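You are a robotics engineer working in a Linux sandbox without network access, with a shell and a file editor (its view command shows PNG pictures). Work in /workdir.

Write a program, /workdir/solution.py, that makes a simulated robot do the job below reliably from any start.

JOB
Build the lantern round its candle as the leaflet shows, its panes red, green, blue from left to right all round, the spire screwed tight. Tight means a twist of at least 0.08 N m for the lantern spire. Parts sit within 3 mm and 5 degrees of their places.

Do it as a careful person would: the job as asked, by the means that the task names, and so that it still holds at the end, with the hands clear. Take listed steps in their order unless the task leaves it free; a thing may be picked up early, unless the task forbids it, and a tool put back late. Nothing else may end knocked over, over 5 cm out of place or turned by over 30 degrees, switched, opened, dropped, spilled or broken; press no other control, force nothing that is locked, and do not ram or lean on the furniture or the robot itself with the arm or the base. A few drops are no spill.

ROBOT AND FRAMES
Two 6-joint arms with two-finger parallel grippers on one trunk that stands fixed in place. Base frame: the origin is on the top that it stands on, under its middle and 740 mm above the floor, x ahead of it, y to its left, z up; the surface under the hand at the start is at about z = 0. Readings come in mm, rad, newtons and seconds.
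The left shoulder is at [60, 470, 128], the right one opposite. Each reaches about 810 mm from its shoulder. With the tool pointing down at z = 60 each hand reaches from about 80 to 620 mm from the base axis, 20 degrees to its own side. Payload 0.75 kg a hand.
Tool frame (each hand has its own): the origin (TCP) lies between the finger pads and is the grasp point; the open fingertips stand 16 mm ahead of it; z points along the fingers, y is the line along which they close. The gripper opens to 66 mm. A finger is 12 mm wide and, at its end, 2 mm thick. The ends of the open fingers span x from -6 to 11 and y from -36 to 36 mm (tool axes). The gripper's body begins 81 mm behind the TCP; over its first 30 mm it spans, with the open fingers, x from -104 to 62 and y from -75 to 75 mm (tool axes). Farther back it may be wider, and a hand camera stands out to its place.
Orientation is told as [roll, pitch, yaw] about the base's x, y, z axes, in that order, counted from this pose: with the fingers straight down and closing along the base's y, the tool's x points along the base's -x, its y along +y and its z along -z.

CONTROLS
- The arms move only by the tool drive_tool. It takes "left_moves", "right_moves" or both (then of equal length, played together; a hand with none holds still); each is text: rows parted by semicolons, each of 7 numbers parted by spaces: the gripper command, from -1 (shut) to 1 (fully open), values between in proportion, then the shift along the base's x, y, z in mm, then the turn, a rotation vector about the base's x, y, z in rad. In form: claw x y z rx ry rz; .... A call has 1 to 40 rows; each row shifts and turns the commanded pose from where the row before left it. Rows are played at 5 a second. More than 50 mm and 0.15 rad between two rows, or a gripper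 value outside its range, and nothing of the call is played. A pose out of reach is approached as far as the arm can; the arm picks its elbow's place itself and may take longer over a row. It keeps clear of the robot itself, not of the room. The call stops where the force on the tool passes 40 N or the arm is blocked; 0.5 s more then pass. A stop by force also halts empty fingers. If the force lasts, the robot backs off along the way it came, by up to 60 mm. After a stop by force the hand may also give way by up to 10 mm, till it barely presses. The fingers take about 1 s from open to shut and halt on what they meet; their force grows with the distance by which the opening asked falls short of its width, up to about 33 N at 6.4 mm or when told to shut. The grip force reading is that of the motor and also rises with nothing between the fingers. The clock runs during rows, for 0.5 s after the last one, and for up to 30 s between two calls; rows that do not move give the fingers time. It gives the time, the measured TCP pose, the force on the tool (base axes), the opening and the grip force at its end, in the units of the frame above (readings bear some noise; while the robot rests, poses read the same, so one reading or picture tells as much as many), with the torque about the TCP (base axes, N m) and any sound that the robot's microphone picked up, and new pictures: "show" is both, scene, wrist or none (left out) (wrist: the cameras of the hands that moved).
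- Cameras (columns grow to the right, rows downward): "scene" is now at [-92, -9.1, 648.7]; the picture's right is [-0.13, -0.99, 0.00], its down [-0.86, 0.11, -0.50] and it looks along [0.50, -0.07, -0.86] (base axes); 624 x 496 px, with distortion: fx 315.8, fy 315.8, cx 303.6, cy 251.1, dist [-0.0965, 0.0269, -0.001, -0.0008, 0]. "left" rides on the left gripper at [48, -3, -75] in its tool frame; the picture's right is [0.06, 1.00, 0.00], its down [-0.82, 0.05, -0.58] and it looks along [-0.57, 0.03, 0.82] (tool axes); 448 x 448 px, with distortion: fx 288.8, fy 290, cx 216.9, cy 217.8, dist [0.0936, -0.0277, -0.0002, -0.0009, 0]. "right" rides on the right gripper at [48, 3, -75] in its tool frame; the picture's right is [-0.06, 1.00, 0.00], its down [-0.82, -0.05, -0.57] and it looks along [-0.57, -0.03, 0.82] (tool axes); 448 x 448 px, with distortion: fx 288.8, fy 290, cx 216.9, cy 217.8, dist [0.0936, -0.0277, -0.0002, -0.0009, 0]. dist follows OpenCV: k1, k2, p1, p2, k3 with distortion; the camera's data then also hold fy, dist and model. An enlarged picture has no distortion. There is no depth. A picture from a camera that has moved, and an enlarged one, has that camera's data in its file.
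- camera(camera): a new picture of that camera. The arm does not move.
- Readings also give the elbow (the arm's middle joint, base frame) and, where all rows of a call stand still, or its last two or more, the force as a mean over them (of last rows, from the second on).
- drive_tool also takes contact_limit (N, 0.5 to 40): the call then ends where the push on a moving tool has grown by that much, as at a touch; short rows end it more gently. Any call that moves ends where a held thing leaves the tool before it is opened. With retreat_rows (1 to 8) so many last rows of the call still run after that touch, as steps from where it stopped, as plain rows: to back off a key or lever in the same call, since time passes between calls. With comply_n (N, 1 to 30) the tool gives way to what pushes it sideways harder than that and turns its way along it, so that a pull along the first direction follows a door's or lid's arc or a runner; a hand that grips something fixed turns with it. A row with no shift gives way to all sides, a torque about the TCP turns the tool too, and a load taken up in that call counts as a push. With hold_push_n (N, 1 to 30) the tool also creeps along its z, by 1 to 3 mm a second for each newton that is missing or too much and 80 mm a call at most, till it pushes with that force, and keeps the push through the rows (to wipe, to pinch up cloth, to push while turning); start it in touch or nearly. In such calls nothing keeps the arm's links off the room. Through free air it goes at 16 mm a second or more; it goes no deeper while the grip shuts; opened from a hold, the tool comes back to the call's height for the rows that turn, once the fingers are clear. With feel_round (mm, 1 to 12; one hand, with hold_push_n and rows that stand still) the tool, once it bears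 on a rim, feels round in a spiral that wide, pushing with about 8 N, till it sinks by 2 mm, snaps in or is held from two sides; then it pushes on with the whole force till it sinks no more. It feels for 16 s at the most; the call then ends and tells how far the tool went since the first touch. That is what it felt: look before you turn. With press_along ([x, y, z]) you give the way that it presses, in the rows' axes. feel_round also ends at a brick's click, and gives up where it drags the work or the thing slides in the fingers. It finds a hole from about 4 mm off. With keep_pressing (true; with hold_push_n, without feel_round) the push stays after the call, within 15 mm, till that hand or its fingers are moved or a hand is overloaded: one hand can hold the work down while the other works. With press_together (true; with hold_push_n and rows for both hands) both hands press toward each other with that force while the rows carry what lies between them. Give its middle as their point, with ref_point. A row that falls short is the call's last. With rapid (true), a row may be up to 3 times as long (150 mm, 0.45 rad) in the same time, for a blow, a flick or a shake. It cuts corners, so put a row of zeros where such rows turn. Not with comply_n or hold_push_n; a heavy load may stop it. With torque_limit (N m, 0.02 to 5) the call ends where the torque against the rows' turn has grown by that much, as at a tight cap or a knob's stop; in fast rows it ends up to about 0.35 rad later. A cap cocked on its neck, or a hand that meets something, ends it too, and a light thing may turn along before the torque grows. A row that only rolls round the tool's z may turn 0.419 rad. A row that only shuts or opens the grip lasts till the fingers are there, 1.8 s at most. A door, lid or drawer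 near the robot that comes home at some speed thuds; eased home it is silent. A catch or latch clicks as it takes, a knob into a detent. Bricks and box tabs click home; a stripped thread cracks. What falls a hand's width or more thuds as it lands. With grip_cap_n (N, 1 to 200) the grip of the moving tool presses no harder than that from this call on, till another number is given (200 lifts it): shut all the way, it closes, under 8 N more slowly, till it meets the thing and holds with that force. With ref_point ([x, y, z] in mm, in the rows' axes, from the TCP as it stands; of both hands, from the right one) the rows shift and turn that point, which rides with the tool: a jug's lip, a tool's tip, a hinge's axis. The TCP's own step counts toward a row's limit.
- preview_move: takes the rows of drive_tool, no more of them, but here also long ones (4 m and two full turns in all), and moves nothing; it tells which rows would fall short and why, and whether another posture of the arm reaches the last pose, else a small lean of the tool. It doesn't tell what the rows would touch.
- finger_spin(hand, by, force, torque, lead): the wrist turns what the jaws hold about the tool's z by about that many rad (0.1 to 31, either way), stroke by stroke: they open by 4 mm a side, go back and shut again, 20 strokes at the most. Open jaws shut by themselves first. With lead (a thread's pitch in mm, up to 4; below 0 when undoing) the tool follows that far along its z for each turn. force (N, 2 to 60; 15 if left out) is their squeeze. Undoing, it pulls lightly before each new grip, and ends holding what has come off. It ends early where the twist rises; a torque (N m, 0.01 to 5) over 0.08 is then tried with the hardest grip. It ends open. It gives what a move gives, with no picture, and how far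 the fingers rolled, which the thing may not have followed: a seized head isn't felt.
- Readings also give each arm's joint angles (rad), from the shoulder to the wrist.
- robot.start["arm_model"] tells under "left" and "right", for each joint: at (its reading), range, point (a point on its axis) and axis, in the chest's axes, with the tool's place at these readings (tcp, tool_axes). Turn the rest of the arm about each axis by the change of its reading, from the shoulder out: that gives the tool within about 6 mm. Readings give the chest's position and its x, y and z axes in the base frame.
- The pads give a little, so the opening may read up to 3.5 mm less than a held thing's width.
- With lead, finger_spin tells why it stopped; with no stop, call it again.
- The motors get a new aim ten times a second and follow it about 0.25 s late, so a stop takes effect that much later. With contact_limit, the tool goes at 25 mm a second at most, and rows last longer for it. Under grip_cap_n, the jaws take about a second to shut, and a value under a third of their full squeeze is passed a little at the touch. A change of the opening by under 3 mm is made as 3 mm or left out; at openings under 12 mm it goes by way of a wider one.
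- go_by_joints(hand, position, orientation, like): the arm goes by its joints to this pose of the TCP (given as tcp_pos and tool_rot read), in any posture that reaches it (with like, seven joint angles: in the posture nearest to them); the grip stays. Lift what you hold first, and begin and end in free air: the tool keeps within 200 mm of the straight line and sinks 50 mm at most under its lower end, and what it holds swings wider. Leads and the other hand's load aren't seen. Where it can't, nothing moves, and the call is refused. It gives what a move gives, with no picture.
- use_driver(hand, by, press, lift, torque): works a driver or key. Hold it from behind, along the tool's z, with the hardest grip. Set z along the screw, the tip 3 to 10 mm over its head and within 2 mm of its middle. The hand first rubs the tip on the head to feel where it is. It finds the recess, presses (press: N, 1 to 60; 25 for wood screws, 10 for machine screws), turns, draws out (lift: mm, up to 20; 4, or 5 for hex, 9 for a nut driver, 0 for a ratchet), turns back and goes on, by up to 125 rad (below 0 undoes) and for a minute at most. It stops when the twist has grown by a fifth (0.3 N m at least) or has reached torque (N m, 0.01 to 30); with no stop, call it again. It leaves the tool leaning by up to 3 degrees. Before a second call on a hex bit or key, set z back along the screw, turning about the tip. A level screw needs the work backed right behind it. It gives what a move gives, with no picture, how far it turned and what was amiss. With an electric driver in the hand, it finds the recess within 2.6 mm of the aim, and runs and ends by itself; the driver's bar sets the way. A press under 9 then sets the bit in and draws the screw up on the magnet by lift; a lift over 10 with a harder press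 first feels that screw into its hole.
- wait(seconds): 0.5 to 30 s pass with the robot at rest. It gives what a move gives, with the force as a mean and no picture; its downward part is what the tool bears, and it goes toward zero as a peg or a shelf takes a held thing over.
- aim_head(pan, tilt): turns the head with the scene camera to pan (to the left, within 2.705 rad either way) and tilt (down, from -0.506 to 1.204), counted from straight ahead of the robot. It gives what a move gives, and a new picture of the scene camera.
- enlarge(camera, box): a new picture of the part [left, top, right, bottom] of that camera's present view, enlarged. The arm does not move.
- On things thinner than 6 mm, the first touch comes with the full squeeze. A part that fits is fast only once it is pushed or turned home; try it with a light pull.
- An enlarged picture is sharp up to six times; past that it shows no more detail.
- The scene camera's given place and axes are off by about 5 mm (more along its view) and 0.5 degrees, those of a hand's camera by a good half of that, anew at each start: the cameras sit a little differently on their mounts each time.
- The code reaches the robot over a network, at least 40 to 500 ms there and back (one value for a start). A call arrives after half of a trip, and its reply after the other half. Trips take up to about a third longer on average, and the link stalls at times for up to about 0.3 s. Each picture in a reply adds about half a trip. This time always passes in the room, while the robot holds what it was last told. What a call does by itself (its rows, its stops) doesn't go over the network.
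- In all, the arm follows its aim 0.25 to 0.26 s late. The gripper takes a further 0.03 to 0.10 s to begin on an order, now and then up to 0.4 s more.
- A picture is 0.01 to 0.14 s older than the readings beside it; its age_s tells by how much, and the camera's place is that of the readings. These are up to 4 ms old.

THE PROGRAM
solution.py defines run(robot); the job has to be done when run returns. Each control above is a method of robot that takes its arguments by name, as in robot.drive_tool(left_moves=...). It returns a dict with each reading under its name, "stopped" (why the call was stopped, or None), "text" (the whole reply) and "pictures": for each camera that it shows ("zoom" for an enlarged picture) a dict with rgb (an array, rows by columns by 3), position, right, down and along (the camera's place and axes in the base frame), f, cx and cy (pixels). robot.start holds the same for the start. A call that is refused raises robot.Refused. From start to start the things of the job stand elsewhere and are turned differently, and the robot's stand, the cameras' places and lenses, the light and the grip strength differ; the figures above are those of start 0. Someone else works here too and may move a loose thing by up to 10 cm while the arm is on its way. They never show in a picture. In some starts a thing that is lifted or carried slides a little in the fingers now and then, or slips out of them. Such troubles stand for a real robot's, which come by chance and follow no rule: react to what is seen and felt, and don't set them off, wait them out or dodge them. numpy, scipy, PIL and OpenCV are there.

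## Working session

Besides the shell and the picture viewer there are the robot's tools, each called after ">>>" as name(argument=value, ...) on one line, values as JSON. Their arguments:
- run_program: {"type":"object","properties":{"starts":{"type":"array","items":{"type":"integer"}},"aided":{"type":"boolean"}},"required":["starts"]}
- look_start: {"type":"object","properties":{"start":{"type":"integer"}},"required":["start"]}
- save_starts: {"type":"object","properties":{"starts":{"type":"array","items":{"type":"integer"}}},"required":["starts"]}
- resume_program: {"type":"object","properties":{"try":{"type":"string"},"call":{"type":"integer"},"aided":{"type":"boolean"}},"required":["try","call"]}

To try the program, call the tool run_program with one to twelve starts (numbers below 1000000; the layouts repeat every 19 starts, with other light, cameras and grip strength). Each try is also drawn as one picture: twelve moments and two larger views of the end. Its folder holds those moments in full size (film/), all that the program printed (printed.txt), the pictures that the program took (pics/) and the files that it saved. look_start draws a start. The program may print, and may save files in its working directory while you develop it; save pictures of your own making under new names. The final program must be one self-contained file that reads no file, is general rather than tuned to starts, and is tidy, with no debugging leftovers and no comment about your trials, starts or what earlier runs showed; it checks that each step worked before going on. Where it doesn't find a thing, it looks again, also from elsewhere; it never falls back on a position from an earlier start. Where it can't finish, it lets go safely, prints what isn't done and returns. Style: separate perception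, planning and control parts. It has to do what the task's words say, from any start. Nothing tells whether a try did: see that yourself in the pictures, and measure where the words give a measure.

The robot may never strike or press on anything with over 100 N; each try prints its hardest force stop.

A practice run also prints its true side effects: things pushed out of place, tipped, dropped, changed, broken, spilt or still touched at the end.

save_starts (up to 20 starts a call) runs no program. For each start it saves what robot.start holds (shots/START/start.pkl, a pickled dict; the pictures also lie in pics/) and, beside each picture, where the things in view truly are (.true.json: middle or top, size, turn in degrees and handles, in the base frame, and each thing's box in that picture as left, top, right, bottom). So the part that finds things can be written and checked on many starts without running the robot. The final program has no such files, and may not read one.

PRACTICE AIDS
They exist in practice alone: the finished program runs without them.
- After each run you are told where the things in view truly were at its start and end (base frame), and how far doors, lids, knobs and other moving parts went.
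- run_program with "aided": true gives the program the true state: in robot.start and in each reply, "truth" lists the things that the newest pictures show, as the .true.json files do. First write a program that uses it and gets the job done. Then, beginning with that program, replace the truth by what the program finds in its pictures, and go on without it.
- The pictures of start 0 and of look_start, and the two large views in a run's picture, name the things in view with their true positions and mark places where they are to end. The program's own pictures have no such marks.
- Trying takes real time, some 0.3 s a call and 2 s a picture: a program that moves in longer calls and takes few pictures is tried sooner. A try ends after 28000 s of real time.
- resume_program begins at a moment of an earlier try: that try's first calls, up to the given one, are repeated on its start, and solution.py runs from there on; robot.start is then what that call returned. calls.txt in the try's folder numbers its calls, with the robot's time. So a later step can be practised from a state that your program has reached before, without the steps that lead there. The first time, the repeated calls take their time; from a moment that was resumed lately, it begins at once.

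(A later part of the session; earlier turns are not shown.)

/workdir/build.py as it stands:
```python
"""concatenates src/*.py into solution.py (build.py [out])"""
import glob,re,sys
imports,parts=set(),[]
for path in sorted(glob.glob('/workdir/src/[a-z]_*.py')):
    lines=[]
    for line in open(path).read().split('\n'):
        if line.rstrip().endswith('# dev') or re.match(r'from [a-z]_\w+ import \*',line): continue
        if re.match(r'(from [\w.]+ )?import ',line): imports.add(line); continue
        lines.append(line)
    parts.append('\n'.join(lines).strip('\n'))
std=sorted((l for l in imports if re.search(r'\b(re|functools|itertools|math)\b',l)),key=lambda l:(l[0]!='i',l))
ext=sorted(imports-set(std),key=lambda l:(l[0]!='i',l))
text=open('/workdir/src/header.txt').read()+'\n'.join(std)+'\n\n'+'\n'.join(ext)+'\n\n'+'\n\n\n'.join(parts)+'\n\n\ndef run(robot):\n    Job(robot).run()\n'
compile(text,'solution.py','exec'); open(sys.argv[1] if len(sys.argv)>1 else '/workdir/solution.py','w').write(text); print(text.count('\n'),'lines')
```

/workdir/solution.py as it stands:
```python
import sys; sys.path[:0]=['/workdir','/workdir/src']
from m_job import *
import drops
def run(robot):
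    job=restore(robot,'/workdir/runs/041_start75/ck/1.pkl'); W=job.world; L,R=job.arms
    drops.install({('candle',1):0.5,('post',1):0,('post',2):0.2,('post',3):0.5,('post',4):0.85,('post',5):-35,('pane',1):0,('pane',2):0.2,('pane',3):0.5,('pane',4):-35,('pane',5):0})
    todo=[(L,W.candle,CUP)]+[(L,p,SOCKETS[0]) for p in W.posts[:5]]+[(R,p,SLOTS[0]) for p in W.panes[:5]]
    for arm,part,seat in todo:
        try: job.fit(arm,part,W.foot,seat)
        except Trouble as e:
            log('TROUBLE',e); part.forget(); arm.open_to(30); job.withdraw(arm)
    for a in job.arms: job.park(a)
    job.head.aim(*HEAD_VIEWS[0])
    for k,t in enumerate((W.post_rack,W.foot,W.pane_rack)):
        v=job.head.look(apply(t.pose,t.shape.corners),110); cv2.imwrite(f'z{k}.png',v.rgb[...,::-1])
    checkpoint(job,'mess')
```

```bash
cd /workdir && cat src/m_job.py
```

```text
from l_skills import *
# =============================================================================
# The job
# =============================================================================

HEAD_VIEWS = [(0.0, 1.0), (0.5, 1.1), (-0.5, 1.1)]
THREAD_PITCH, TIGHT, TIGHTENING = 1.0, 0.1, 0.14
STROKE_START, STROKE, STROKE_OPENING = -1.5, 3.0, 40.0
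TRIES = 7


class Job(Skills):
    def __init__(self, robot):
        super().__init__(robot)
        self.site = None
        self.tight = False

    def steps(self):
        """The leaflet's steps in their order. A step that is done already does nothing."""
        yield "find the parts", self.survey
        yield "bring the foot within reach of both hands", self.prepare_site
        yield "set the candle in its cup", self.fit_candle
        for k in range(6):
            yield f"set post {k + 1} in its socket", lambda count=k + 1: self.fit_post(count)
        for k in range(6):
            yield f"slide in pane {k + 1} ({PANE_COLOURS[k % 3]})", lambda index=k: self.fit_pane(index)
        yield "put the roof on", self.fit_roof
        yield "screw the spire tight", self.fit_spire
        yield "centre the roof", self.centre_roof

    def run(self):
        """Works through the steps; after a trouble it clears up and goes through them again."""
        steps = list(self.steps())
        troubles, trouble, reached = np.zeros(len(steps), int), None, 0
        while reached < len(steps) and troubles[reached] < TRIES:
            try:
                if trouble:
                    self.recover(trouble, troubles[reached])
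                for k, (name, step) in enumerate(steps):
                    if k >= reached: log("==", name)  # dev
                    step()
                    if k >= reached: checkpoint(self, str(k))  # dev
                    reached = max(reached, k + 1)
            except (Trouble, ArithmeticError, LookupError, ValueError) as error:
                print(f"Trouble: {error}.")
                log("TROUBLE", error); log_error(error)  # dev
                trouble = error
                troubles[reached] += 1
        self.finish()
        left = [name for name, _ in steps[reached:]]
        print("Not done: " + "; ".join(left) if left else "The lantern is built.")

    def finish(self):
        """Sets down what is still held and takes the hands away."""
        for arm in self.arms:
            for action in (self.empty, self.withdraw, self.park):
                try:
                    action(arm)
                except Trouble as error:
                    print(f"Trouble: {error}.")

    def recover(self, trouble, count):
        """Frees the hands from among the things. A hold that has failed several times is given up."""
        if isinstance(trouble, Lost):
            trouble.thing.forget()
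        for arm in self.arms:
            for part in self.world.load_of(arm):
                if not self.holds(arm, part):
                    part.forget()
            if not self.world.load_of(arm):
                arm.open_to(max(arm.width + 8, 20), grip_cap_n=200)
            self.withdraw(arm)
        for arm in self.arms:
            if count % 3 == 2 and self.world.foot.known:
                self.empty(arm)

    def empty(self, arm):
        for part in self.world.load_of(arm):
            self.stand(part, arm)

    # ---- finding things

    def survey(self):
        """Finds each thing whose place is not known."""
        for thing in self.world.things:
            if not thing.known:
                if not (self.find_at_home(thing) or self.find_on_table(thing)):
                    raise Lost(thing)
                log("found", thing.name, thing.middle, lean(thing.pose) / DEG, getattr(thing.holder, "name", ""))  # dev
                if thing is self.world.pane_rack and not thing.misses:
                    sort_panes(self.head.look(apply(thing.pose, self.world.assembly(thing).corners), 10), self.world)

    def find_at_home(self, part):
        """Looks with a hand into the rack and the foot, if the part was lost near them."""
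        for base, places in self.world.homes(part):
            if part.misses and np.linalg.norm((part.misses[-1] - base.middle)[:2]) < 160:
                arm = self.nearest(base.middle)
                self.ready(arm)
                for tilt, roll in ((35, 0), (10, 90)):
                    self.look_from(arm, base.middle + 40 * EZ, tilt, roll)
                    self.observe(arm, base, 20, 10)
                    view = arm.look(np.vstack([apply(base.pose @ place, part.shape.corners) for place in places]), 25)
                    where = search_places(view, self.world, part, base, places, [arm.fingers()])
                    if where is not None:
                        part.put(where, base)
                        return True
        return False

    def find_on_table(self, thing):
        """Searches the table with the head turned this way and that."""
        for arm in self.arms:
            self.park(arm)
        for angles in HEAD_VIEWS:
            self.head.aim(*angles)
            where = search(self.head.look, self.world, thing)
            if where is not None:
                thing.put(thing.settled(where))
                return True
        return False

    # ---- moving loose parts

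    def lay_out(self, part, receiver, seats, depth, keep_out):
        """Lays a lying part so that the receiving arm can take it at a slant and stand it in one of the seats."""
        arm = self.nearest(part.middle)
        spots = plan_spots(self.world, part, [(arm, 520), (receiver, 520)], keep_out)
        places = plan_lying_places(self.planner(receiver, [part]), part, spots, seats, depth)
        self.ready(arm)
        if plan_grasp(self.planner(arm, [part]), part, places, 0.0, lying_grips(part, SQUARE)) is None:
            places = lying_places(part, spots)
        log("lay out", len(places), spots)  # dev
        self.take(arm, part, places, grips=lambda: lying_grips(part, SQUARE))
        self.lift(arm, part)
        self.put_down(arm, part, places)

    def stand(self, part, receiver, keep_out=()):
        """Stands a part where the receiving arm can take it: in its rack, or else on a free spot."""
        world, rack = self.world, self.world.rack_of(part)
        arm = part.holder if part.holder in self.arms else self.nearest((rack or part).middle)
        depth = depth_in(part, rack) if rack else 0.0
        grips = lambda: lying_grips(part, SLANTED) if part.lying else None
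        for last_round in (False, False, True):
            self.ready(arm)
            if rack:
                free = sorted(world.free(rack, RACK_PLACES[part.name]),
                              key=lambda place: np.linalg.norm(apply(rack.pose, place[:3, 3]) - receiver.chain.shoulder))
                turns = np.arange(0, 360, 180 if part.name == "pane" else 30) * DEG
                seats = [place @ turn(EZ, angle) for place in free[:3 if arm is receiver else 1] for angle in turns]
                places = [rack.pose @ seat for seat in seats]
            else:
                reaches = [(arm, 590 if part.lying else 500), (receiver, 490)]
                places = standing_places(part, plan_spots(world, part, reaches, keep_out))
            if part.holder is arm or last_round or not part.lying:
                break
            if plan_grasp(self.planner(arm, [part]), part, places, depth, grips()) is not None:
                break
            self.lay_out(part, arm, places, depth, keep_out)
        if part.holder is not arm:
            self.take(arm, part, places, depth, grips)
            self.lift(arm, part)
        if rack:
            self.insert(arm, part, rack, seats)
        else:
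            self.put_down(arm, part, places)

    def can_fit(self, arm, part, base, seats):
        places = [base.pose @ seat for seat in seats]
        return plan_grasp(self.planner(arm, [part]), part, places, depth_in(part, base)) is not None

    def fetch(self, arm, part, base, seats):
        """Gets the part into this hand, held so as to suit one of the seats."""
        if part.holder is arm:
            return
        self.empty(arm)
        self.ready(arm)
        if part.holder in self.arms or part.lying or not self.can_fit(arm, part, base, seats):
            self.stand(part, arm)
            self.ready(arm)
        self.take(arm, part, [base.pose @ seat for seat in seats], depth_in(part, base))
        self.lift(arm, part)

    def fit(self, arm, part, base, seat):
        self.fetch(arm, part, base, part.likes(seat))
        self.insert(arm, part, base, part.likes(seat))

    # ---- the steps

    def prepare_site(self):
        world, foot = self.world, self.world.foot
        if self.site is not None and np.linalg.norm((foot.middle - self.site)[:2]) < 30:
            return
        if any(post.holder is foot for post in world.posts):
            return
        loose = [part for part in (world.candle, world.spire) if part.holder is not foot]
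        site = plan_site(world, *self.arms, [world.candle, world.spire])
        log("site", site[:3, 3], "foot", foot.middle)  # dev
        room = building_room(foot, site)
        for part in loose:
            to_way = way_gap(part.middle[None], foot.middle, site[:3, 3])
            if part.holder or to_way < 115 or np.linalg.norm((part.middle - site[:3, 3])[:2]) < 135 and part is world.spire:
                self.stand(part, self.nearest(site[:3, 3] if part is world.spire else part.middle), [room])
        for _ in range(4):
            way = difference(site, foot.pose)
            if np.linalg.norm(way[:2]) < 15 and abs(wrap(way[5], SIXTH)) < 17 * DEG:
                break
            arm = self.nearest(foot.middle, site[:3, 3])
            self.ready(arm)
            self.slide_foot(arm, site @ turn(EZ, wrap(way[5], SIXTH) - way[5]))
        self.site = foot.middle

    def fit_candle(self):
        candle, foot = self.world.candle, self.world.foot
        if candle.holder is not foot:
            self.fit(candle.holder or self.nearest(candle.middle), candle, foot, CUP)

    def fit_post(self, count):
        world, arm = self.world, self.arms[0]
        loose = [post for post in world.posts if post.holder is not world.foot]
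        if len(loose) > 6 - count:
            seat = max(world.free(world.foot, SOCKETS), key=lambda seat: np.linalg.norm(apply(world.foot.pose, seat[:3, 3]) - arm.chain.shoulder))
            post = min(loose, key=lambda post: (post.holder is world.post_rack, np.linalg.norm(post.middle - world.foot.middle)))
            self.fit(arm, post, world.foot, seat)

    def fit_pane(self, index):
        world, arm, seat = self.world, self.arms[1], SLOTS[index]
        if world.free(world.foot, [seat]):
            panes = [pane for pane in world.panes if pane.holder is not world.foot and pane.colour == PANE_COLOURS[index % 3]]
            self.fit(arm, min(panes, key=lambda pane: (pane.holder is world.pane_rack, pane.middle[1])), world.foot, seat)

    def fit_roof(self):
        roof, foot = self.world.roof, self.world.foot
        if roof.holder is not foot:
            self.fit(self.arms[1], roof, foot, ROOF_SEAT)

    def fit_spire(self):
        spire, roof = self.world.spire, self.world.roof
        arm = self.nearest(roof.middle)
        if self.tight:
            return
        if spire.holder is not roof:
            self.fetch(arm, spire, roof, spire.likes(SPIRE_SEAT))
            seats = sorted(spire.likes(SPIRE_SEAT), key=lambda seat: abs(
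                arm.joints_for(self.tool_for(spire, roof, seat, 0.0))[5] * arm.chain.roll_sense - STROKE_START))
            self.enter(arm, spire, roof, seats[:2], self.caught)
            arm.roll(STROKE, torque_limit=TIGHT)
            spire.put(spire.pose, roof)
        for _ in range(16):
            gap = self.regrip_spire(arm)
            if gap < 0.8:
                break
            arm.open_to(0, grip_cap_n=8)
            through = arm.roll(STROKE, torque_limit=TIGHT)
            log("  stroke", gap, arm.width, arm.reading("wrist_torque"))  # dev
            if not through and gap < 2:
                self.regrip_spire(arm)
                break
        for _ in range(8):
            twist = arm.spin_tight(TIGHTENING, THREAD_PITCH)
            if self.regrip_spire(arm) < 1.2 and twist >= TIGHT:
                break
        else:
            raise Trouble("the spire does not get tight")
        self.tight = True
        arm.move(shift(z=45) @ arm.pose)

    def regrip_spire(self, arm):
        """Opens the fingers and sets them round the spire for the next stroke. Gives the gap under it."""
        spire, roof = self.world.spire, self.world.roof
        arm.open_to(STROKE_OPENING, grip_cap_n=200)
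        arm.roll(STROKE_START - arm.q[5] * arm.chain.roll_sense)
        self.observe(arm, roof, 5, 5)
        self.observe(arm, spire, 5)
        place = apply(spire.pose, (0, 0, 20.5))
        goal = pose(place, turn_between(arm.pose[:3, 2], -EZ) @ arm.pose[:3, :3])
        log("  regrip", difference(arm.pose, goal) * DD, "spire", self.offset(spire, roof, SPIRE_SEAT))  # dev
        if np.abs(difference(goal, arm.pose) * SWAY).max() > 1.8:
            arm.move(goal, fastest=6, slowest=2)
        return self.offset(spire, roof, SPIRE_SEAT)[2]

    def centre_roof(self):
        """Screwing turns and shifts the roof within its play; it is lifted by the spire and set straight."""
        world, roof, spire = self.world, self.world.roof, self.world.spire
        arm = self.nearest(roof.middle)
        for _ in range(4):
            self.look_from(arm, world.foot.middle + 90 * EZ, 50, 0)
            self.observe(arm, world.foot)
            self.observe(arm, roof, 6, 5)
            seat = min(roof.likes(ROOF_SEAT), key=lambda seat: np.linalg.norm(difference(seat, roof.local)[3:]))
            error = difference(roof.local, seat)
            log("roof error", error * DD)  # dev
            if np.linalg.norm(error[:2]) < 2.1 and abs(error[2]) < 3 and np.linalg.norm(error[3:]) < 3.6 * DEG:
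                return
            grasp = plan_grasp(self.planner(arm, [spire]), spire, [spire.pose])
            arm.claw = claw_for(opening_for(spire, grasp))
            self.go(arm, spire.pose @ backed_off(spire, grasp, 15))
            world.foot.put(self.sight(arm, roof, 6, 0) @ inverse(roof.local))
            self.close_on(arm, spire, grasp)
            roof.put(self.sight(arm, roof, 5, 0), arm)
            for height in (3.0, -0.5):
                self.lower(arm, roof, world.foot, seat, height, 2)
            arm.open_to(STROKE_OPENING)
            roof.put(roof.pose, world.foot)
            arm.move(shift(z=45) @ arm.pose)
        raise Trouble("the roof does not sit straight")
```

```bash
cd /workdir && cat src/l_skills.py src/f_survey.py
```

```text
from k_grasps import *
from i_calibration import *
from devhooks import *  # dev
# =============================================================================
# Control: looking, taking and setting down
# =============================================================================

CALIBRATION_VIEWS = [(0, 0), (25, 90), (25, -90), (20, 155)]
PECK = 7.0
SHOULDER_LIFTS = {"post": 0.08, "spire": 0.07}


class Lost(Trouble):
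    """A thing is not where it was thought to be."""

    def __init__(self, thing):
        super().__init__(f"the {thing.name} is not where it was")
        self.thing = thing


class Skills:
    def __init__(self, robot):
        self.link = Link(robot)
        self.world = World()
        self.head = Head(self.link)
        self.arms = [Arm(self.link, side) for side in ("left", "right")]
        self.calibrated = []

    def other(self, arm):
        return self.arms[arm is self.arms[0]]

    def nearest(self, *points):
        return min(self.arms, key=lambda arm: np.linalg.norm(np.array(points) - arm.chain.shoulder, axis=1).max())

    def planner(self, arm, ignore=()):
        return Planner(self.world, arm, self.other(arm), ignore)

    def go(self, arm, tool):
        if tool is None:
            raise Trouble(f"the {arm.side} arm has no posture for this")
        arm.swing(self.planner(arm).route(arm.joints_for(tool)))

    def park(self, arm):
        """Draws the arm in and turns it out of the way."""
        tool = pose(arm.chain.shoulder + (200, 0, 170), FINGERS_DOWN)
        if np.linalg.norm(arm.pose[:3, 3] - tool[:3, 3]) < 40:
            return
        if self.world.leaflet.known:
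            self.go(arm, tool)
        else:
            parked = arm.joints_for(tool)
            arm.swing([np.r_[arm.q[0], parked[1:]], parked])

    def withdraw(self, arm):
        """Draws the hand and its load straight up, out from among the things."""
        planner, rise = self.planner(arm), 0.0
        for height in np.arange(0.0, 160.0, 15.0):
            strain, q = planner.posture(shift(z=height) @ arm.pose)
            if strain < np.inf:
                rise = height
                if planner.gap(q, hand_boxes(arm.width), planner.load) > 5:
                    break
        if rise:
            self.hoist(arm, rise)

    def ready(self, arm):
        """Clears the other arm away and makes sure that this one is calibrated."""
        self.park(self.other(arm))
        if arm not in self.calibrated:
            self.calibrate(arm)
            self.calibrated.append(arm)

    def calibrate(self, arm):
        """Finds the errors of the joint readings and of the camera's place from several views of the foot."""
        foot, shots = self.world.foot, []
        surveyed = foot.pose
        arm.open_to(FULL_OPENING)
        for tilt, roll in CALIBRATION_VIEWS:
            self.go(arm, plan_view(self.planner(arm), foot.middle, 260, tilt, roll, least_gap=45))
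            if not shots:
                close = arm.look(apply(arm.pose, gripper_shape(arm.width).points), 8)
                close.place(CAMERA_MOUNTS[arm.side])
                arm.mount = camera_mount(close, arm.width)
            shots.append((arm.q, arm.look()))
            sightings = sight_foot(arm, self.world, shots, 45 / len(shots) ** 0.7)
            supports = [support for _, _, support in sightings]
            log("  calibration", np.array(supports))  # dev
            if max(supports) < 0.4:
                break
            arm.offsets, where, misfit = joint_offsets(arm, sightings, surveyed)
            foot.put(where)
        if min(supports) < SURE or misfit > 2.5:
            arm.offsets = np.zeros(6)
            raise Lost(foot)
        log("calibrated", arm.side, arm.offsets * 1000, "misfit", misfit)  # dev

    def sight(self, arm, thing, reach, turned):
        """Looks at a thing from where the hand is and gives its pose."""
        shape = self.world.assembly(thing)
        view = arm.look(apply(thing.pose, shape.corners), reach)
        found = find_near(view, self.world, thing, [arm.fingers()], reach, turned, NEAR_BY)
        show(view, shape, found, thing.name, thing.pose)  # dev
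        if found.support < SURE:
            raise Lost(thing)
        return found.pose

    def observe(self, arm, thing, reach=12.0, turned=0):
        thing.put(self.sight(arm, thing, reach, turned), thing.holder)

    def spot(self, arm, part):
        """Looks at a part that is to be taken. A pane stands edge-on to the hand, so its rack is looked at."""
        if part.holder is self.world.pane_rack:
            return self.observe(arm, part.holder, 20, 5)
        where = self.sight(arm, part, 20, 10)
        if part.holder is not None:
            part.holder.put(pose((where - part.pose)[:3, 3] * (1, 1, 0)) @ part.holder.pose)
        part.put(where, part.holder)

    def look_from(self, arm, target, tilt, roll=None, distance=270):
        self.go(arm, plan_view(self.planner(arm), target, distance, tilt, roll))

    def take(self, arm, part, seats, depth=0.0, grips=None):
        """Grips the part in a way that suits one of the seats."""
        for looks in range(5):
            grasp = plan_grasp(self.planner(arm, [part]), part, seats, depth, grips and grips())
            if grasp is None:
                if not looks:
                    self.look_from(arm, part.middle, 0)
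                    self.spot(arm, part)
                raise Trouble(f"the {arm.side} arm has no grasp for the {part.name}")
            hover = part.pose @ backed_off(part, grasp, STANDOFF)
            if looks and np.abs(difference(hover, arm.pose) * (1, 1, 1, 30, 30, 30)).max() < 14:
                break
            arm.claw = claw_for(opening_for(part, grasp))
            self.go(arm, hover)
            self.spot(arm, part)
        self.close_on(arm, part, grasp)
        part.put(arm.pose @ inverse(grasp), arm)
        self.check_hold(arm, part)

    def close_on(self, arm, part, grasp):
        near = part.pose @ backed_off(part, grasp, 10)
        arm.arrive(np.vstack([arm.line(near, slowest=6), arm.line(part.pose @ grasp, fastest=15, start=near)]))
        log("at", part.name, difference(arm.pose, part.pose @ grasp) * DD, "tilt", 180 - lean(arm.pose) / DEG)  # dev
        arm.open_to(0)
        log("width", arm.width)  # dev

    def holds(self, arm, part):
        return abs(arm.width - grip_width(part, inverse(part.local))) < 3.5 and arm.width > 0.8

    def check_hold(self, arm, part):
        if not self.holds(arm, part):
            raise Lost(part)

    def check_grip(self, arm, part):
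        """Looks at the held part and notes how it lies in the fingers."""
        self.check_hold(arm, part)
        for stray in (1, 3):
            view = arm.look(apply(part.pose, part.shape.corners), 14 * stray)
            found = find_in_hand(view, part, arm, self.world.screens(part), stray)
            show(view, part.shape, found, "held " + part.name, part.pose)  # dev
            if found.support > CERTAIN:
                break
        if found.support < SURE:
            raise Trouble(f"the {part.name} cannot be made out in the hand")
        part.put(found.pose, arm)
        if part.name == "pane":
            self.check_colour(view, part, [arm.fingers()])

    def check_colour(self, view, pane, screens):
        """A pane that shows another colour than it should was mistaken for one that is still in the rack."""
        shares = dict(zip(PANE_COLOURS, colour_shares(view, pane, pane.pose, screens, PANE_COLOURS)))
        log("  colour", pane.colour, np.array(list(shares.values())))  # dev
        for other in self.world.load_of(self.world.pane_rack):
            if shares[other.colour] > 0.5 and shares[pane.colour] < 0.1:
                pane.colour, other.colour = other.colour, pane.colour
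                raise Trouble(f"the pane in the hand is {pane.colour}")

    def lift(self, arm, part):
        arm.move(shift(z=lift_for(part)) @ arm.pose, fastest=12, slowest=4)
        self.check_hold(arm, part)

    def let_go(self, arm, part, holder=None):
        """Opens the fingers and draws them back from the part."""
        grasp = inverse(part.local)
        part.put(part.pose, holder)
        arm.open_to(opening_for(part, grasp) - 4)
        arm.move(part.pose @ backed_off(part, grasp, HOVER), fastest=20, slowest=5)

    def slide_foot(self, arm, site):
        foot = self.world.foot
        self.take(arm, foot, [site], grips=lambda: pushing_grips(foot, site))
        goal = site @ inverse(foot.local)
        start = shift(z=7) @ arm.pose
        goal[2, 3] = start[2, 3]
        arm.follow(np.vstack([arm.line(start), arm.line(goal, fastest=10, start=start)]), free=False)
        log("dragged", difference(arm.pose, goal) * DD, arm.reading("force"), arm.width)  # dev
        self.let_go(arm, foot)
        foot.put(foot.settled(foot.pose))
        self.observe(arm, foot, 15, 25)

    def put_down(self, arm, part, places):
        """Sets the held part on the table in one of these poses."""
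        k = plan_seat(self.planner(arm), part, places, 0.0)
        if k is None:
            raise Trouble(f"the {part.name} cannot be put down as it is held")
        self.go(arm, shift(z=HOVER + part.slide) @ places[k] @ inverse(part.local))
        self.check_grip(arm, part)
        sunk = apply(places[k], part.shape.corners)[:, 2].min() + 1.0
        arm.follow(arm.line(shift(z=-sunk) @ places[k] @ inverse(part.local), part.local[:3, 3], 6, 2), free=False)
        log("  down", difference(part.pose, places[k]) * DD, arm.reading("force"))  # dev
        self.let_go(arm, part)
        part.put(part.settled(part.pose))
        self.observe(arm, part, 12, 10)

    def align(self, arm, part, base, seats):
        """Holds the part well over the seat that suits the hold, and looks at both. Gives that seat."""
        depth = depth_in(part, base)
        k = plan_seat(self.planner(arm), part, [base.pose @ seat for seat in seats], depth)
        if k is None:
            raise Trouble(f"the {part.name} cannot be set in as it is held")
        over = arm.joints_for(self.tool_for(part, base, seats[k], depth + HOVER))
        arm.swing(self.planner(arm).route(over - (0, SHOULDER_LIFTS.get(part.name, 0.055), 0, 0, 0, 0)))
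        self.check_grip(arm, part)
        if part.name != "roof":
            self.observe(arm, base)
        return seats[k]

    def tool_for(self, part, base, seat, height):
        return base.pose @ shift(z=height) @ seat @ inverse(part.local)

    def offset(self, part, base, seat):
        """Where the part's origin is, seen from its seat."""
        return (inverse(base.pose @ seat) @ part.pose)[:3, 3]

    def lower(self, arm, part, base, seat, height, pace):
        """Lowers the held part towards that height over its seat. Gives the height that it got to."""
        arm.follow(arm.line(self.tool_for(part, base, seat, height), part.local[:3, 3], pace, 2), free=False)
        log("  lower", height, self.offset(part, base, seat), arm.reading("force"))  # dev
        return self.offset(part, base, seat)[2]

    def centre_over(self, arm, part, base, seat):
        """Steers the held part over the seat's mouth till the readings show it near enough to the middle."""
        lead = np.zeros(3)
        for k, height in enumerate((9, 7, 5, 7, 5, 4)):
            goal = self.tool_for(part, base, seat @ pose(lead), depth_in(part, base) + height)
            arm.move(goal, point=part.local[:3, 3], fastest=8, slowest=2)
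            aside = self.offset(part, base, seat) * (1, 1, 0)
            log("  over", self.offset(part, base, seat))  # dev
            if np.linalg.norm(aside) < HANDLING[part.name].aim:
                return seat @ pose(aside / 2)
            lead = np.clip(lead - 0.5 * aside * (k > 0), -1.2, 1.2)
        return seat

    def enter(self, arm, part, base, seats, entered):
        """Brings the held part into the mouth of one of the seats, as entered() tells. Gives that seat."""
        depth = depth_in(part, base)
        for _ in range(8):
            seat = self.align(arm, part, base, seats)
            self.lower(arm, part, base, self.centre_over(arm, part, base, seat), depth - PECK, 3)
            if entered(arm, part, base, seat):
                return seat
            self.hoist(arm, depth + HOVER - self.offset(part, base, seat)[2])
        raise Trouble(f"the {part.name} does not go in")

    def hoist(self, arm, height):
        arm.follow(arm.line(shift(z=height) @ arm.pose, fastest=8, slowest=2), free=False)

    def sunk_in(self, arm, part, base, seat):
        """Whether the hand got low enough, and the part did not merely slide in the fingers."""
        depth = depth_in(part, base)
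        mouth = depth - PECK / 2
        if self.offset(part, base, seat)[2] > mouth:
            return False
        if depth > 2 * PECK:
            mouth -= 4.5
            if self.lower(arm, part, base, seat, depth - PECK - 5.5, 3) > mouth:
                return False
        self.check_grip(arm, part)
        offset = self.offset(part, base, seat)
        log("  seen", offset)  # dev
        return offset[2] < mouth + 0.5 and np.linalg.norm(offset[:2]) < 3

    def caught(self, arm, part, base, seat):
        """Whether the thread has caught: the base then follows a light lift."""
        before, start = self.sight(arm, base, 5, 0), arm.q
        lifted = arm.lift_by_shoulder(2.5)
        followed = (self.sight(arm, base, 7, 0) - before)[2, 3] > 0.4 * lifted > 0.5
        log("  lifted", lifted, "followed", followed)  # dev
        if followed:
            arm.follow(np.linspace(arm.q, start, 4)[1:], free=False)
        return followed

    def insert(self, arm, part, base, seats):
        """Sets the held part into one of the seats; it slides the last of the way where the hand has no room."""
        seat = self.enter(arm, part, base, seats, self.sunk_in)
        planner, hand = self.planner(arm), hand_boxes(arm.width, opening_for(part, inverse(part.local)) - 4)
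        for height in np.arange(-1.0, 0.35 * depth_in(part, base), 2.0):
            if planner.gap(arm.joints_for(self.tool_for(part, base, seat, height)), hand) > 2:
                break
        if self.lower(arm, part, base, seat, height, 8) > height + 4:
            raise Trouble(f"the {part.name} sticks")
        self.let_go(arm, part, base)
        part.local = seat
        misplaced = difference(self.sight(arm, part, 4.0, 0), part.pose)[:3]
        log("  seated", misplaced)  # dev
        if np.abs(misplaced).max() > 5:
            raise Lost(part)
from e_world import *
from scipy.optimize import linear_sum_assignment
from devhooks import *  # dev
# =============================================================================
# Perception: searching the table
# =============================================================================

TABLE = np.array([[-110, -640], [640, 640]])
HUES = {"warm": (38, 20, 0.37), "red": (-4, 18, 0.3), "green": (130, 50, 0.22), "blue": (228, 35, 0.25)}
TIPPINGS = {"candle": (0, 90), "post": (90,), "pane": (90,), "spire": (90, 0, 116.6)}
ON_TABLE = spread((30, 30, 3), (0.01, 0.01, 0.3))
NEAR_BY = spread((10, 10, 1.5), (0.015, 0.015, 0.2))


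def on_table(points):
    return ((points[..., :2] > TABLE[0]) & (points[..., :2] < TABLE[1])).all(-1)


def table_colour(view):
    """The most common colour on the part of the table that the view shows."""
    rows, columns = np.mgrid[0:view.size[1]:6, 0:view.size[0]:6]
    pixels = np.stack([columns, rows], -1)
    colours = view.rgb[rows, columns][on_table(view.at_height(pixels, 0)) & (view.rays(pixels)[..., 2] < 0)].astype(float)
    plain = colours[(np.ptp(colours, axis=1) < 0.3 * colours.max(1)) & (colours.max(1) > 75)]
    return np.median(plain, axis=0) if len(plain) else view.grey


def coloured(view, colour):
    """Which pixels have this colour, with the table's colour taken as grey."""
    balanced = cv2.GaussianBlur(view.rgb.astype(np.float32), (0, 0), 0.8) / view.grey.astype(np.float32)
    hue, saturation, value = cv2.split(cv2.cvtColor(balanced, cv2.COLOR_RGB2HSV))
    if colour == "white":
        return (saturation < 0.22) & (value > 1.22)
    middle, width, least = HUES[colour]
    return (np.abs(wrap(hue - middle, 360)) < width) & (saturation > least) & (value > 0.3)


def silhouette(view, shape, where):
    mask = np.zeros(view.size[::-1], np.uint8)
    for _, _, _, corners in shape.solids:
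        pixels = np.clip(view.project(apply(where, corners)), -5000, 5000)
        cv2.fillConvexPoly(mask, cv2.convexHull(np.round(pixels).astype(np.int32)), 1)
    return mask


def likely_places(view, world, thing, count=6):
    """Where the view shows patches of the thing's colour that no known thing accounts for."""
    mask = coloured(view, thing.colour).astype(np.float32)
    scale = view.f / np.linalg.norm(view.at_height(view.size / 2, 0) - view.eye)
    margin = np.ones((1 + 2 * int(4 * scale + 0.5),) * 2, np.uint8)
    for other in world.known([thing, *world.load_of(thing)]):
        if other.colour == thing.colour or other is world.leaflet:
            mask[cv2.dilate(silhouette(view, other.shape, other.pose), margin) > 0] = 0
    rows, columns = np.indices(mask.shape)
    places = view.at_height(np.stack([columns, rows], -1), min(thing.centre[2], 0.4 * thing.shape.bounds[1, 0] + 20))
    mask *= on_table(places)
    size = scale * np.sqrt(np.prod(np.sort(np.ptp(thing.shape.bounds, axis=0))[1:]))
    density = cv2.GaussianBlur(mask, (0, 0), size / 4) - 0.7 * cv2.GaussianBlur(mask, (0, 0), size / 1.5)
    found = []
    while len(found) < count and density.max() > 0.06:
        row, column = np.unravel_index(density.argmax(), density.shape)
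        found.append(places[row, column])
        density[np.hypot(rows - row, columns - column) < 0.8 * size] = 0
    return found


def resting_poses(thing, place):
    """The ways in which the thing may rest there."""
    poses = []
    for tipped in TIPPINGS.get(thing.name, (0,)):
        span = 360 if tipped else 90 if thing.name == "leaflet" else 360 // thing.symmetry
        yaws = [0] if not tipped and thing.symmetry == ROUND else range(-span // 2, span // 2, 10)
        poses += [thing.resting(place, yaw * DEG, tipped * DEG) for yaw in yaws]
    return poses


def overlap(world, thing, where):
    """How deep the thing in this pose would reach into the other things."""
    points = apply(where, thing.shape.skin)
    return max(shape.depth_of(apply(inverse(screen_pose), points)) for shape, screen_pose, _ in world.screens(thing))


def credit(view, world, thing, found, screens):
    """How well a fit is borne out by edges and colour, how much of it is in view, and whether it has room."""
    shape = world.assembly(thing)
    in_view = len(Outline(view, shape, found.pose, screens).points) / (len(Outline(view, shape, found.pose).points) + 1)
    share = colour_shares(view, thing, found.pose, screens, [thing.colour])[0]
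    missed = any(np.linalg.norm(apply(found.pose, thing.centre) - place) < 15 for place in thing.misses)
    return (found.support * min(1.0, share / 0.45) * min(1.0, in_view / 0.4) * (0.75 if missed else 1.0)
            * np.interp(overlap(world, thing, found.pose), (8, 16), (1, 0)))


def search(look, world, thing):
    """The thing's pose, if the camera that look(points, border) works can find it on the table."""
    view, shape, screens = look(), world.assembly(thing), world.screens(thing)
    size = np.ptp(shape.bounds, axis=0).max()
    view.grey = table_colour(view)

    def examine(view, guesses, reach):
        found = best_fit(view, shape, guesses, reach, ON_TABLE, screens)
        return credit(view, world, thing, found, screens), found.pose

    rough = [examine(view, resting_poses(thing, place), 0.3 * size) for place in likely_places(view, world, thing)]
    best, best_score = None, SURE
    for _, where in sorted(rough, key=lambda entry: -entry[0])[:4]:
        close = look(apply(where, shape.corners), 20)
        close.grey = view.grey
        if size > 130:
            guesses = [where @ turn(EZ, angle * DEG) for angle in np.arange(-7.5, 8, 1.5)]
        else:
            guesses = resting_poses(thing, apply(where, thing.centre))
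        score, where = examine(close, guesses, 18)
        show(close, shape, Fit(where, score, 0, None), f"search {thing.name} {np.array([r[0] for r in rough])}")  # dev
        if score > best_score:
            best, best_score = where, score
        if score > CERTAIN:
            break
    return best


def colour_shares(view, part, where, screens, colours):
    """For each colour, the share of the part's visible surface that shows it."""
    points = apply(where, part.shape.skin)
    points += 0.15 * (apply(where, part.centre) - points)
    points = points[view.contains(view.project(points))]
    for shape, screen_pose, _ in screens:
        local = inverse(screen_pose)
        points = points[~shape.hides(apply(local, view.eye), apply(local, points), 1.0)]
    columns, rows = np.round(view.project(points)).astype(int).T
    return np.array([coloured(view, colour)[rows, columns].sum() / (len(points) + 5) for colour in colours])


def search_places(view, world, part, base, places, screens):
    """The part's pose, if the view shows it in one of these places of a rack or the foot."""
    screens = world.screens(part) + screens
    rolls = np.arange(-60, 60, 12) if part.name == "post" and base is not world.foot else [0]
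    reach = 25 if base is world.pane_rack else 3
    best, best_score = None, SURE
    for place in places:
        guesses = [base.pose @ place @ turn(EZ, roll * DEG) for roll in rolls]
        found = best_fit(view, part.shape, guesses, reach, NEAR_BY, screens)
        off = np.abs((inverse(base.pose @ place) @ found.pose)[:3, 3]) - (reach + 1, 4, 4)
        share = colour_shares(view, part, found.pose, screens, [part.colour])[0]
        score = found.support * min(1.0, share / 0.45, found.count / 40) * (off.max() < 0)
        show(view, part.shape, found, f"place {part.name} {score:.2f} {share:.2f}", base.pose @ place)  # dev
        if score > best_score:
            best, best_score = found.pose, score
    return best


def sort_panes(view, world):
    """Notes which of the panes in the rack has which colour."""
    panes = world.load_of(world.pane_rack)
    colours = [pane.colour for pane in panes]
    shares = [colour_shares(view, pane, pane.pose, world.screens(pane), colours) for pane in panes]
    places = [pane.local for pane in panes]
    for k, place in zip(linear_sum_assignment(shares, maximize=True)[1], places):
        panes[k].local = place
    log("pane shares", np.sort(shares, axis=1)[:, [-1, -3]].T)  # dev
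```

```bash
cd /workdir && python build.py && wc -l solution.py && cat src/e_world.py
```

```text
2294 lines
2294 solution.py
from c_parts import *
from d_fit import *
# =============================================================================
# Perception: what is known about the things on the table
# =============================================================================

PANE_COLOURS = ("red", "green", "blue")
ROUND = 12
SURE, CERTAIN = 0.55, 0.74
SWAY = np.array([1, 1, 1, 50, 50, 50])


class Trouble(Exception):
    """A step did not work."""


class Thing:
    """Its pose is kept relative to what carries it: a rack, the foot, a hand or nothing.

    slide is how far it may slide down between the fingers while it is carried.
    """

    def __init__(self, name, shape, symmetry, colour, slide=24.0):
        self.name, self.shape, self.symmetry, self.colour = name, shape, symmetry, colour
        self.slide = slide
        self.holder = self.local = None
        self.misses = []

    @property
    def known(self):
        return self.local is not None and getattr(self.holder, "known", True)

    @property
    def pose(self):
        return self.local if self.holder is None else self.holder.pose @ self.local

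    @property
    def centre(self):
        """The middle of its axis, in its own frame."""
        return EZ * self.shape.bounds[:, 2].mean()

    @property
    def middle(self):
        return apply(self.pose, self.centre)

    @property
    def lying(self):
        return lean(self.pose) > 45 * DEG

    def resting(self, place, yaw, tipped=0.0):
        """Its pose on the table with its middle over the place, tipped by that angle towards yaw."""
        turned = turn(EZ, yaw)
        if tipped:
            turned = turned @ turn(EY, tipped) @ turn(EZ, np.pi / 2 if self.name == "pane" else 0.0)
        middle = apply(turned, self.centre)
        return shift(*(place[:2] - middle[:2]), -apply(turned, self.shape.corners)[:, 2].min()) @ turned

    def settled(self, where):
        """The pose of rest on the table that is nearest to the given one."""
        if lean(where) < 20 * DEG:
            where = upright(where[:3, 3], heading(where[:3, 0]))
        return shift(z=-apply(where, self.shape.corners)[:, 2].min()) @ where

    def put(self, where, holder=None):
        self.holder, self.local = holder, where if holder is None else inverse(holder.pose) @ where

    def forget(self):
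        """Notes that it is not where it was thought to be."""
        if self.known:
            self.misses.append(self.middle)
        self.holder = self.local = None

    def likes(self, where):
        """The poses in which the thing looks the same as in the given one."""
        return [where @ turn(EZ, angle) for angle in np.arange(self.symmetry) * 2 * np.pi / self.symmetry]


class World:
    def __init__(self):
        self.foot = Thing("foot", FOOT, 6, "warm")
        self.candle = Thing("candle", CANDLE, ROUND, "white")
        self.posts = [Thing("post", POST, 3, "warm", slide=42.0) for _ in range(6)]
        self.panes = [Thing("pane", PANE, 2, colour) for colour in 2 * PANE_COLOURS]
        self.roof = Thing("roof", ROOF, 6, "warm")
        self.spire = Thing("spire", SPIRE, ROUND, "warm")
        self.post_rack = Thing("post rack", POST_RACK, 2, "warm")
        self.pane_rack = Thing("pane rack", PANE_RACK, 2, "warm")
        self.leaflet = Thing("leaflet", LEAFLET, 1, "white")
        self.things = [self.leaflet, self.pane_rack, self.foot, self.post_rack, self.roof, self.spire, self.candle,
                       *self.posts, *self.panes]
        for part, place in zip(self.posts + self.panes, RACK_PLACES["post"] + RACK_PLACES["pane"]):
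            part.holder, part.local = self.rack_of(part), place

    def known(self, without=()):
        return [thing for thing in self.things if thing.known and thing not in without]

    def load_of(self, holder):
        return [thing for thing in self.things if thing.holder is holder and thing.local is not None]

    def rack_of(self, part):
        return {"post": self.post_rack, "pane": self.pane_rack}.get(part.name)

    def free(self, base, places):
        """Those places in a rack or the foot in which nothing stands."""
        return [place for place in places
                if all(np.linalg.norm((place - part.local)[:3, 3]) > 10 for part in self.load_of(base))]

    def homes(self, part):
        """The things that have places made for the part, each with those that are free."""
        homes = [(self.foot, FOOT_PLACES.get(part.name, [])), (self.rack_of(part), RACK_PLACES.get(part.name, []))]
        return [(base, self.free(base, places)) for base, places in homes if self.free(base, places)]

    def firm_load(self, base):
        """All that stands in a thing, except the roof, which has play."""
        return [thing for thing in self.load_of(base) if thing is not self.roof]

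    def assembly(self, base):
        """The shape of a thing together with what stands in it."""
        load = self.firm_load(base)
        if not load:
            return base.shape
        shape = Shape()
        shape.include(base.shape, np.eye(4))
        for thing in load:
            shape.include(thing.shape, thing.local, 0.3)
        return shape

    def screens(self, thing):
        """What may hide the thing and its load."""
        return [(STAND, np.eye(4), 3.0)] + [(other.shape, other.pose, 0.0 if other is thing.holder else 1.0)
                                            for other in self.known([thing, *self.firm_load(thing)])]


def best_fit(view, shape, guesses, reach, prior, screens):
    """The best fit of a resting thing that lies within reach mm of one of the guesses."""
    grain = np.clip(np.ptp(shape.bounds, axis=0)[:2].max() / 100, 0.5, 3.0)
    guesses = best_guesses(view, shape, guesses, reach, screens, grain, count=min(4, 1 + len(guesses) // 3))
    fits = [fit([view], shape, guess, prior, 2 * grain + 0.08 * reach, screens) for guess in guesses]
    best = max(fits, key=lambda found: found.support)
    return fit([view], shape, best.pose, prior, 1.5 * grain, screens, anchor=guesses[fits.index(best)])


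def find_near(view, world, thing, screens, reach, turned, prior):
    """The best fit of a resting thing that may be off by reach mm and turned by that many degrees."""
    axis = pose(thing.middle)
    yaws = np.arange(-(turned // 5), turned // 5 + 1) * 5 if thing.lying or thing.symmetry in (2, 6) else [0]
    rolls = np.arange(-60, 60, 12) if thing.name == "post" and turned else [0]
    guesses = [axis @ turn(EZ, yaw * DEG) @ inverse(axis) @ thing.pose @ turn(EZ, roll * DEG)
               for yaw in yaws for roll in rolls]
    return best_fit(view, world.assembly(thing), guesses, reach, prior, world.screens(thing) + screens)


def find_in_hand(view, part, arm, screens, stray):
    """The best fit of a held part, which may have slid along the pads or turned between them.

    The range of the search grows with stray, which is 1 for a small slide.
    """
    tool, screens = arm.pose, [arm.fingers(), *screens]
    pad = tool @ pose(PAD)
    prior = spread((3, 1.0, 4), (0.015, 0.08, 0.015 if part.name == "pane" else 0.1), tool[:3, :3])
    rolls = (0, -15, 15) if part.name in ("post", "roof") and stray > 1 else (0,)
    pivoted = [pad @ turn(EY, angle * DEG) @ inverse(pad) @ part.pose @ turn(EZ, roll * DEG)
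               for angle in np.arange(-15 * stray, 15 * stray + 1, 1.5) for roll in rolls]
    slides = np.array([(x, 0, z) for x in np.arange(-6 - 3 * stray, 7 + 3 * stray, 1.5)
                       for z in np.arange(-9 - 3 * stray, part.slide + 4 * stray, 1.5)]) @ tool[:3, :3].T
    guesses = [part.pose, *best_shifts(view, part.shape, pivoted, slides, screens, 8 * stray)]
    fits = [fit([view], part.shape, guess, prior, 1.5, screens) for guess in guesses]
    best = max(fits, key=lambda found: found.support - 0.002 * np.linalg.norm(difference(found.pose, part.pose) * SWAY))
    return fit([view], part.shape, best.pose, prior, 1.0, screens)
```

>>> run_program(starts=[88,93])

```text
start 88: the program ran to its end; ended at 307 s after 158 calls; force stops 0; side effects: none; picture: runs/043_start88/film.png
truly, at the start (base frame, mm): lantern foot middle [165.0, 101.0, 17.0], turned -20.0 degrees; candle stub middle [334.0, 156.0, 30.0], turned -86.0 degrees; lantern post middle [388.0, 477.0, 66.0], turned -31.0 degrees; lantern post middle [357.0, 425.0, 66.0], turned -31.0 degrees; lantern post middle [327.0, 373.0, 66.0], turned -31.0 degrees; lantern post middle [439.0, 446.0, 66.0], turned -31.0 degrees; lantern post middle [409.0, 394.0, 66.0], turned -31.0 degrees; lantern post middle [378.0, 343.0, 66.0], turned -31.0 degrees; red pane middle [234.0, -148.0, 57.0], turned -103.0 degrees; green pane middle [284.0, -243.0, 57.0], turned -103.0 degrees; blue pane middle [252.0, -68.0, 57.0], turned -103.0 degrees; red pane middle [320.0, -83.0, 57.0], turned -103.0 degrees; green pane middle [216.0, -228.0, 57.0], turned -103.0 degrees; blue pane middle [302.0, -163.0, 57.0], turned -103.0 degrees; lantern roof middle [489.0, -120.0,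 40.0], turned -96.0 degrees; lantern spire middle [23.0, 184.0, 14.0], turned 90.0 degrees
truly, at the end (base frame, mm): lantern foot middle [165.0, 101.0, 17.0], turned -20.0 degrees; candle stub middle [334.0, 156.0, 30.0], turned -86.0 degrees; lantern post middle [388.0, 477.0, 66.0], turned -31.0 degrees; lantern post middle [357.0, 425.0, 66.0], turned -31.0 degrees; lantern post middle [327.0, 373.0, 66.0], turned -31.0 degrees; lantern post middle [439.0, 446.0, 66.0], turned -31.0 degrees; lantern post middle [409.0, 394.0, 66.0], turned -31.0 degrees; lantern post middle [378.0, 343.0, 66.0], turned -31.0 degrees; red pane middle [234.0, -148.0, 57.0], turned -103.0 degrees; green pane middle [284.0, -243.0, 57.0], turned -103.0 degrees; blue pane middle [252.0, -68.0, 57.0], turned -103.0 degrees; red pane middle [320.0, -83.0, 57.0], turned -103.0 degrees; green pane middle [216.0, -228.0, 57.0], turned -103.0 degrees; blue pane middle [302.0, -163.0, 57.0], turned -103.0 degrees; lantern roof middle [489.0, -120.0, 40.0], turned -96.0 degrees; lantern spire middle [23.0, 184.0, 14.0], turned 90.0 degrees
Trouble: the foot is not where it was.
Trouble: the foot is not where it was.
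Trouble: the foot is not where it was.
Trouble: the foot is not where it was.
Trouble: the foot is not where it was.
Trouble: the foot is not where it was.
Trouble: the foot is not where it was.
Not done: bring the foot within reach of both hands; set the candle in its cup; set post 1 in its socket; set post 2 in its socket; set post 3 in its socket; set post 4 in its socket; set post 5 in its socket; set post 6 in its socket; slide in pane 1 (red); slide in pane 2 (green); slide in pane 3 (blue); slide in pane 4 (red); slide in pane 5 (green); slide in pane 6 (blue); put the roof on; screw the spire tight; centre the roof

start 93: the program ran to its end; ended at 1529 s after 785 calls; force stops 0; side effects: none; picture: runs/043_start93/film.png
truly, at the start (base frame, mm): lantern foot middle [243.0, 145.0, 17.0], turned 19.0 degrees; candle stub middle [297.0, -16.0, 30.0], turned 4.0 degrees; lantern post middle [339.0, 490.0, 66.0], turned 11.0 degrees; lantern post middle [351.0, 431.0, 66.0], turned 11.0 degrees; lantern post middle [362.0, 373.0, 66.0], turned 11.0 degrees; lantern post middle [398.0, 502.0, 66.0], turned 11.0 degrees; lantern post middle [410.0, 443.0, 66.0], turned 11.0 degrees; lantern post middle [421.0, 384.0, 66.0], turned 11.0 degrees; red pane middle [198.0, -218.0, 57.0], turned -93.0 degrees; green pane middle [264.0, -303.0, 57.0], turned -93.0 degrees; blue pane middle [202.0, -136.0, 57.0], turned -93.0 degrees; red pane middle [272.0, -139.0, 57.0], turned -93.0 degrees; green pane middle [194.0, -300.0, 57.0], turned -93.0 degrees; blue pane middle [268.0, -221.0, 57.0], turned -93.0 degrees; lantern roof middle [415.0, -216.0, 40.0], turned -37.0 degrees; lantern spire middle [92.0, 263.0, 14.0], turned 3.0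 degrees
truly, at the end (base frame, mm): lantern foot middle [166.0, 23.0, 17.0], turned 59.0 degrees; lantern post middle [115.0, 54.0, 73.0], turned -91.0 degrees; lantern post middle [113.0, -6.0, 73.0], turned -151.0 degrees; lantern post middle [164.0, -37.0, 73.0], turned -91.0 degrees; lantern post middle [167.0, 83.0, 73.0], turned -151.0 degrees; lantern post middle [218.0, 51.0, 73.0], turned 29.0 degrees; lantern post middle [217.0, -8.0, 73.0], turned -31.0 degrees; green pane middle [141.0, 68.0, 80.0], turned -151.0 degrees; blue pane middle [217.0, 21.0, 80.0], turned -91.0 degrees; red pane middle [138.0, -21.0, 80.0], turned -31.0 degrees; blue pane middle [114.0, 24.0, 80.0], turned 89.0 degrees; lantern roof middle [165.0, 24.0, 160.0], turned -1.0 degrees; lantern spire middle [165.0, 24.0, 212.0], turned -75.0 degrees; post block middle [379.0, 437.0, 13.0], turned -79.0 degrees; pane block middle [231.0, -219.0, 14.0], turned -93.0 degrees; leaflet middle [596.0, 335.0, 133.0], turned -85.0 degrees
Trouble: the pane is not where it was.
Trouble: the pane does not go in.
Trouble: the pane is not where it was.
Trouble: the pane is not where it was.
Trouble: the spire is not where it was.
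The lantern is built.
```

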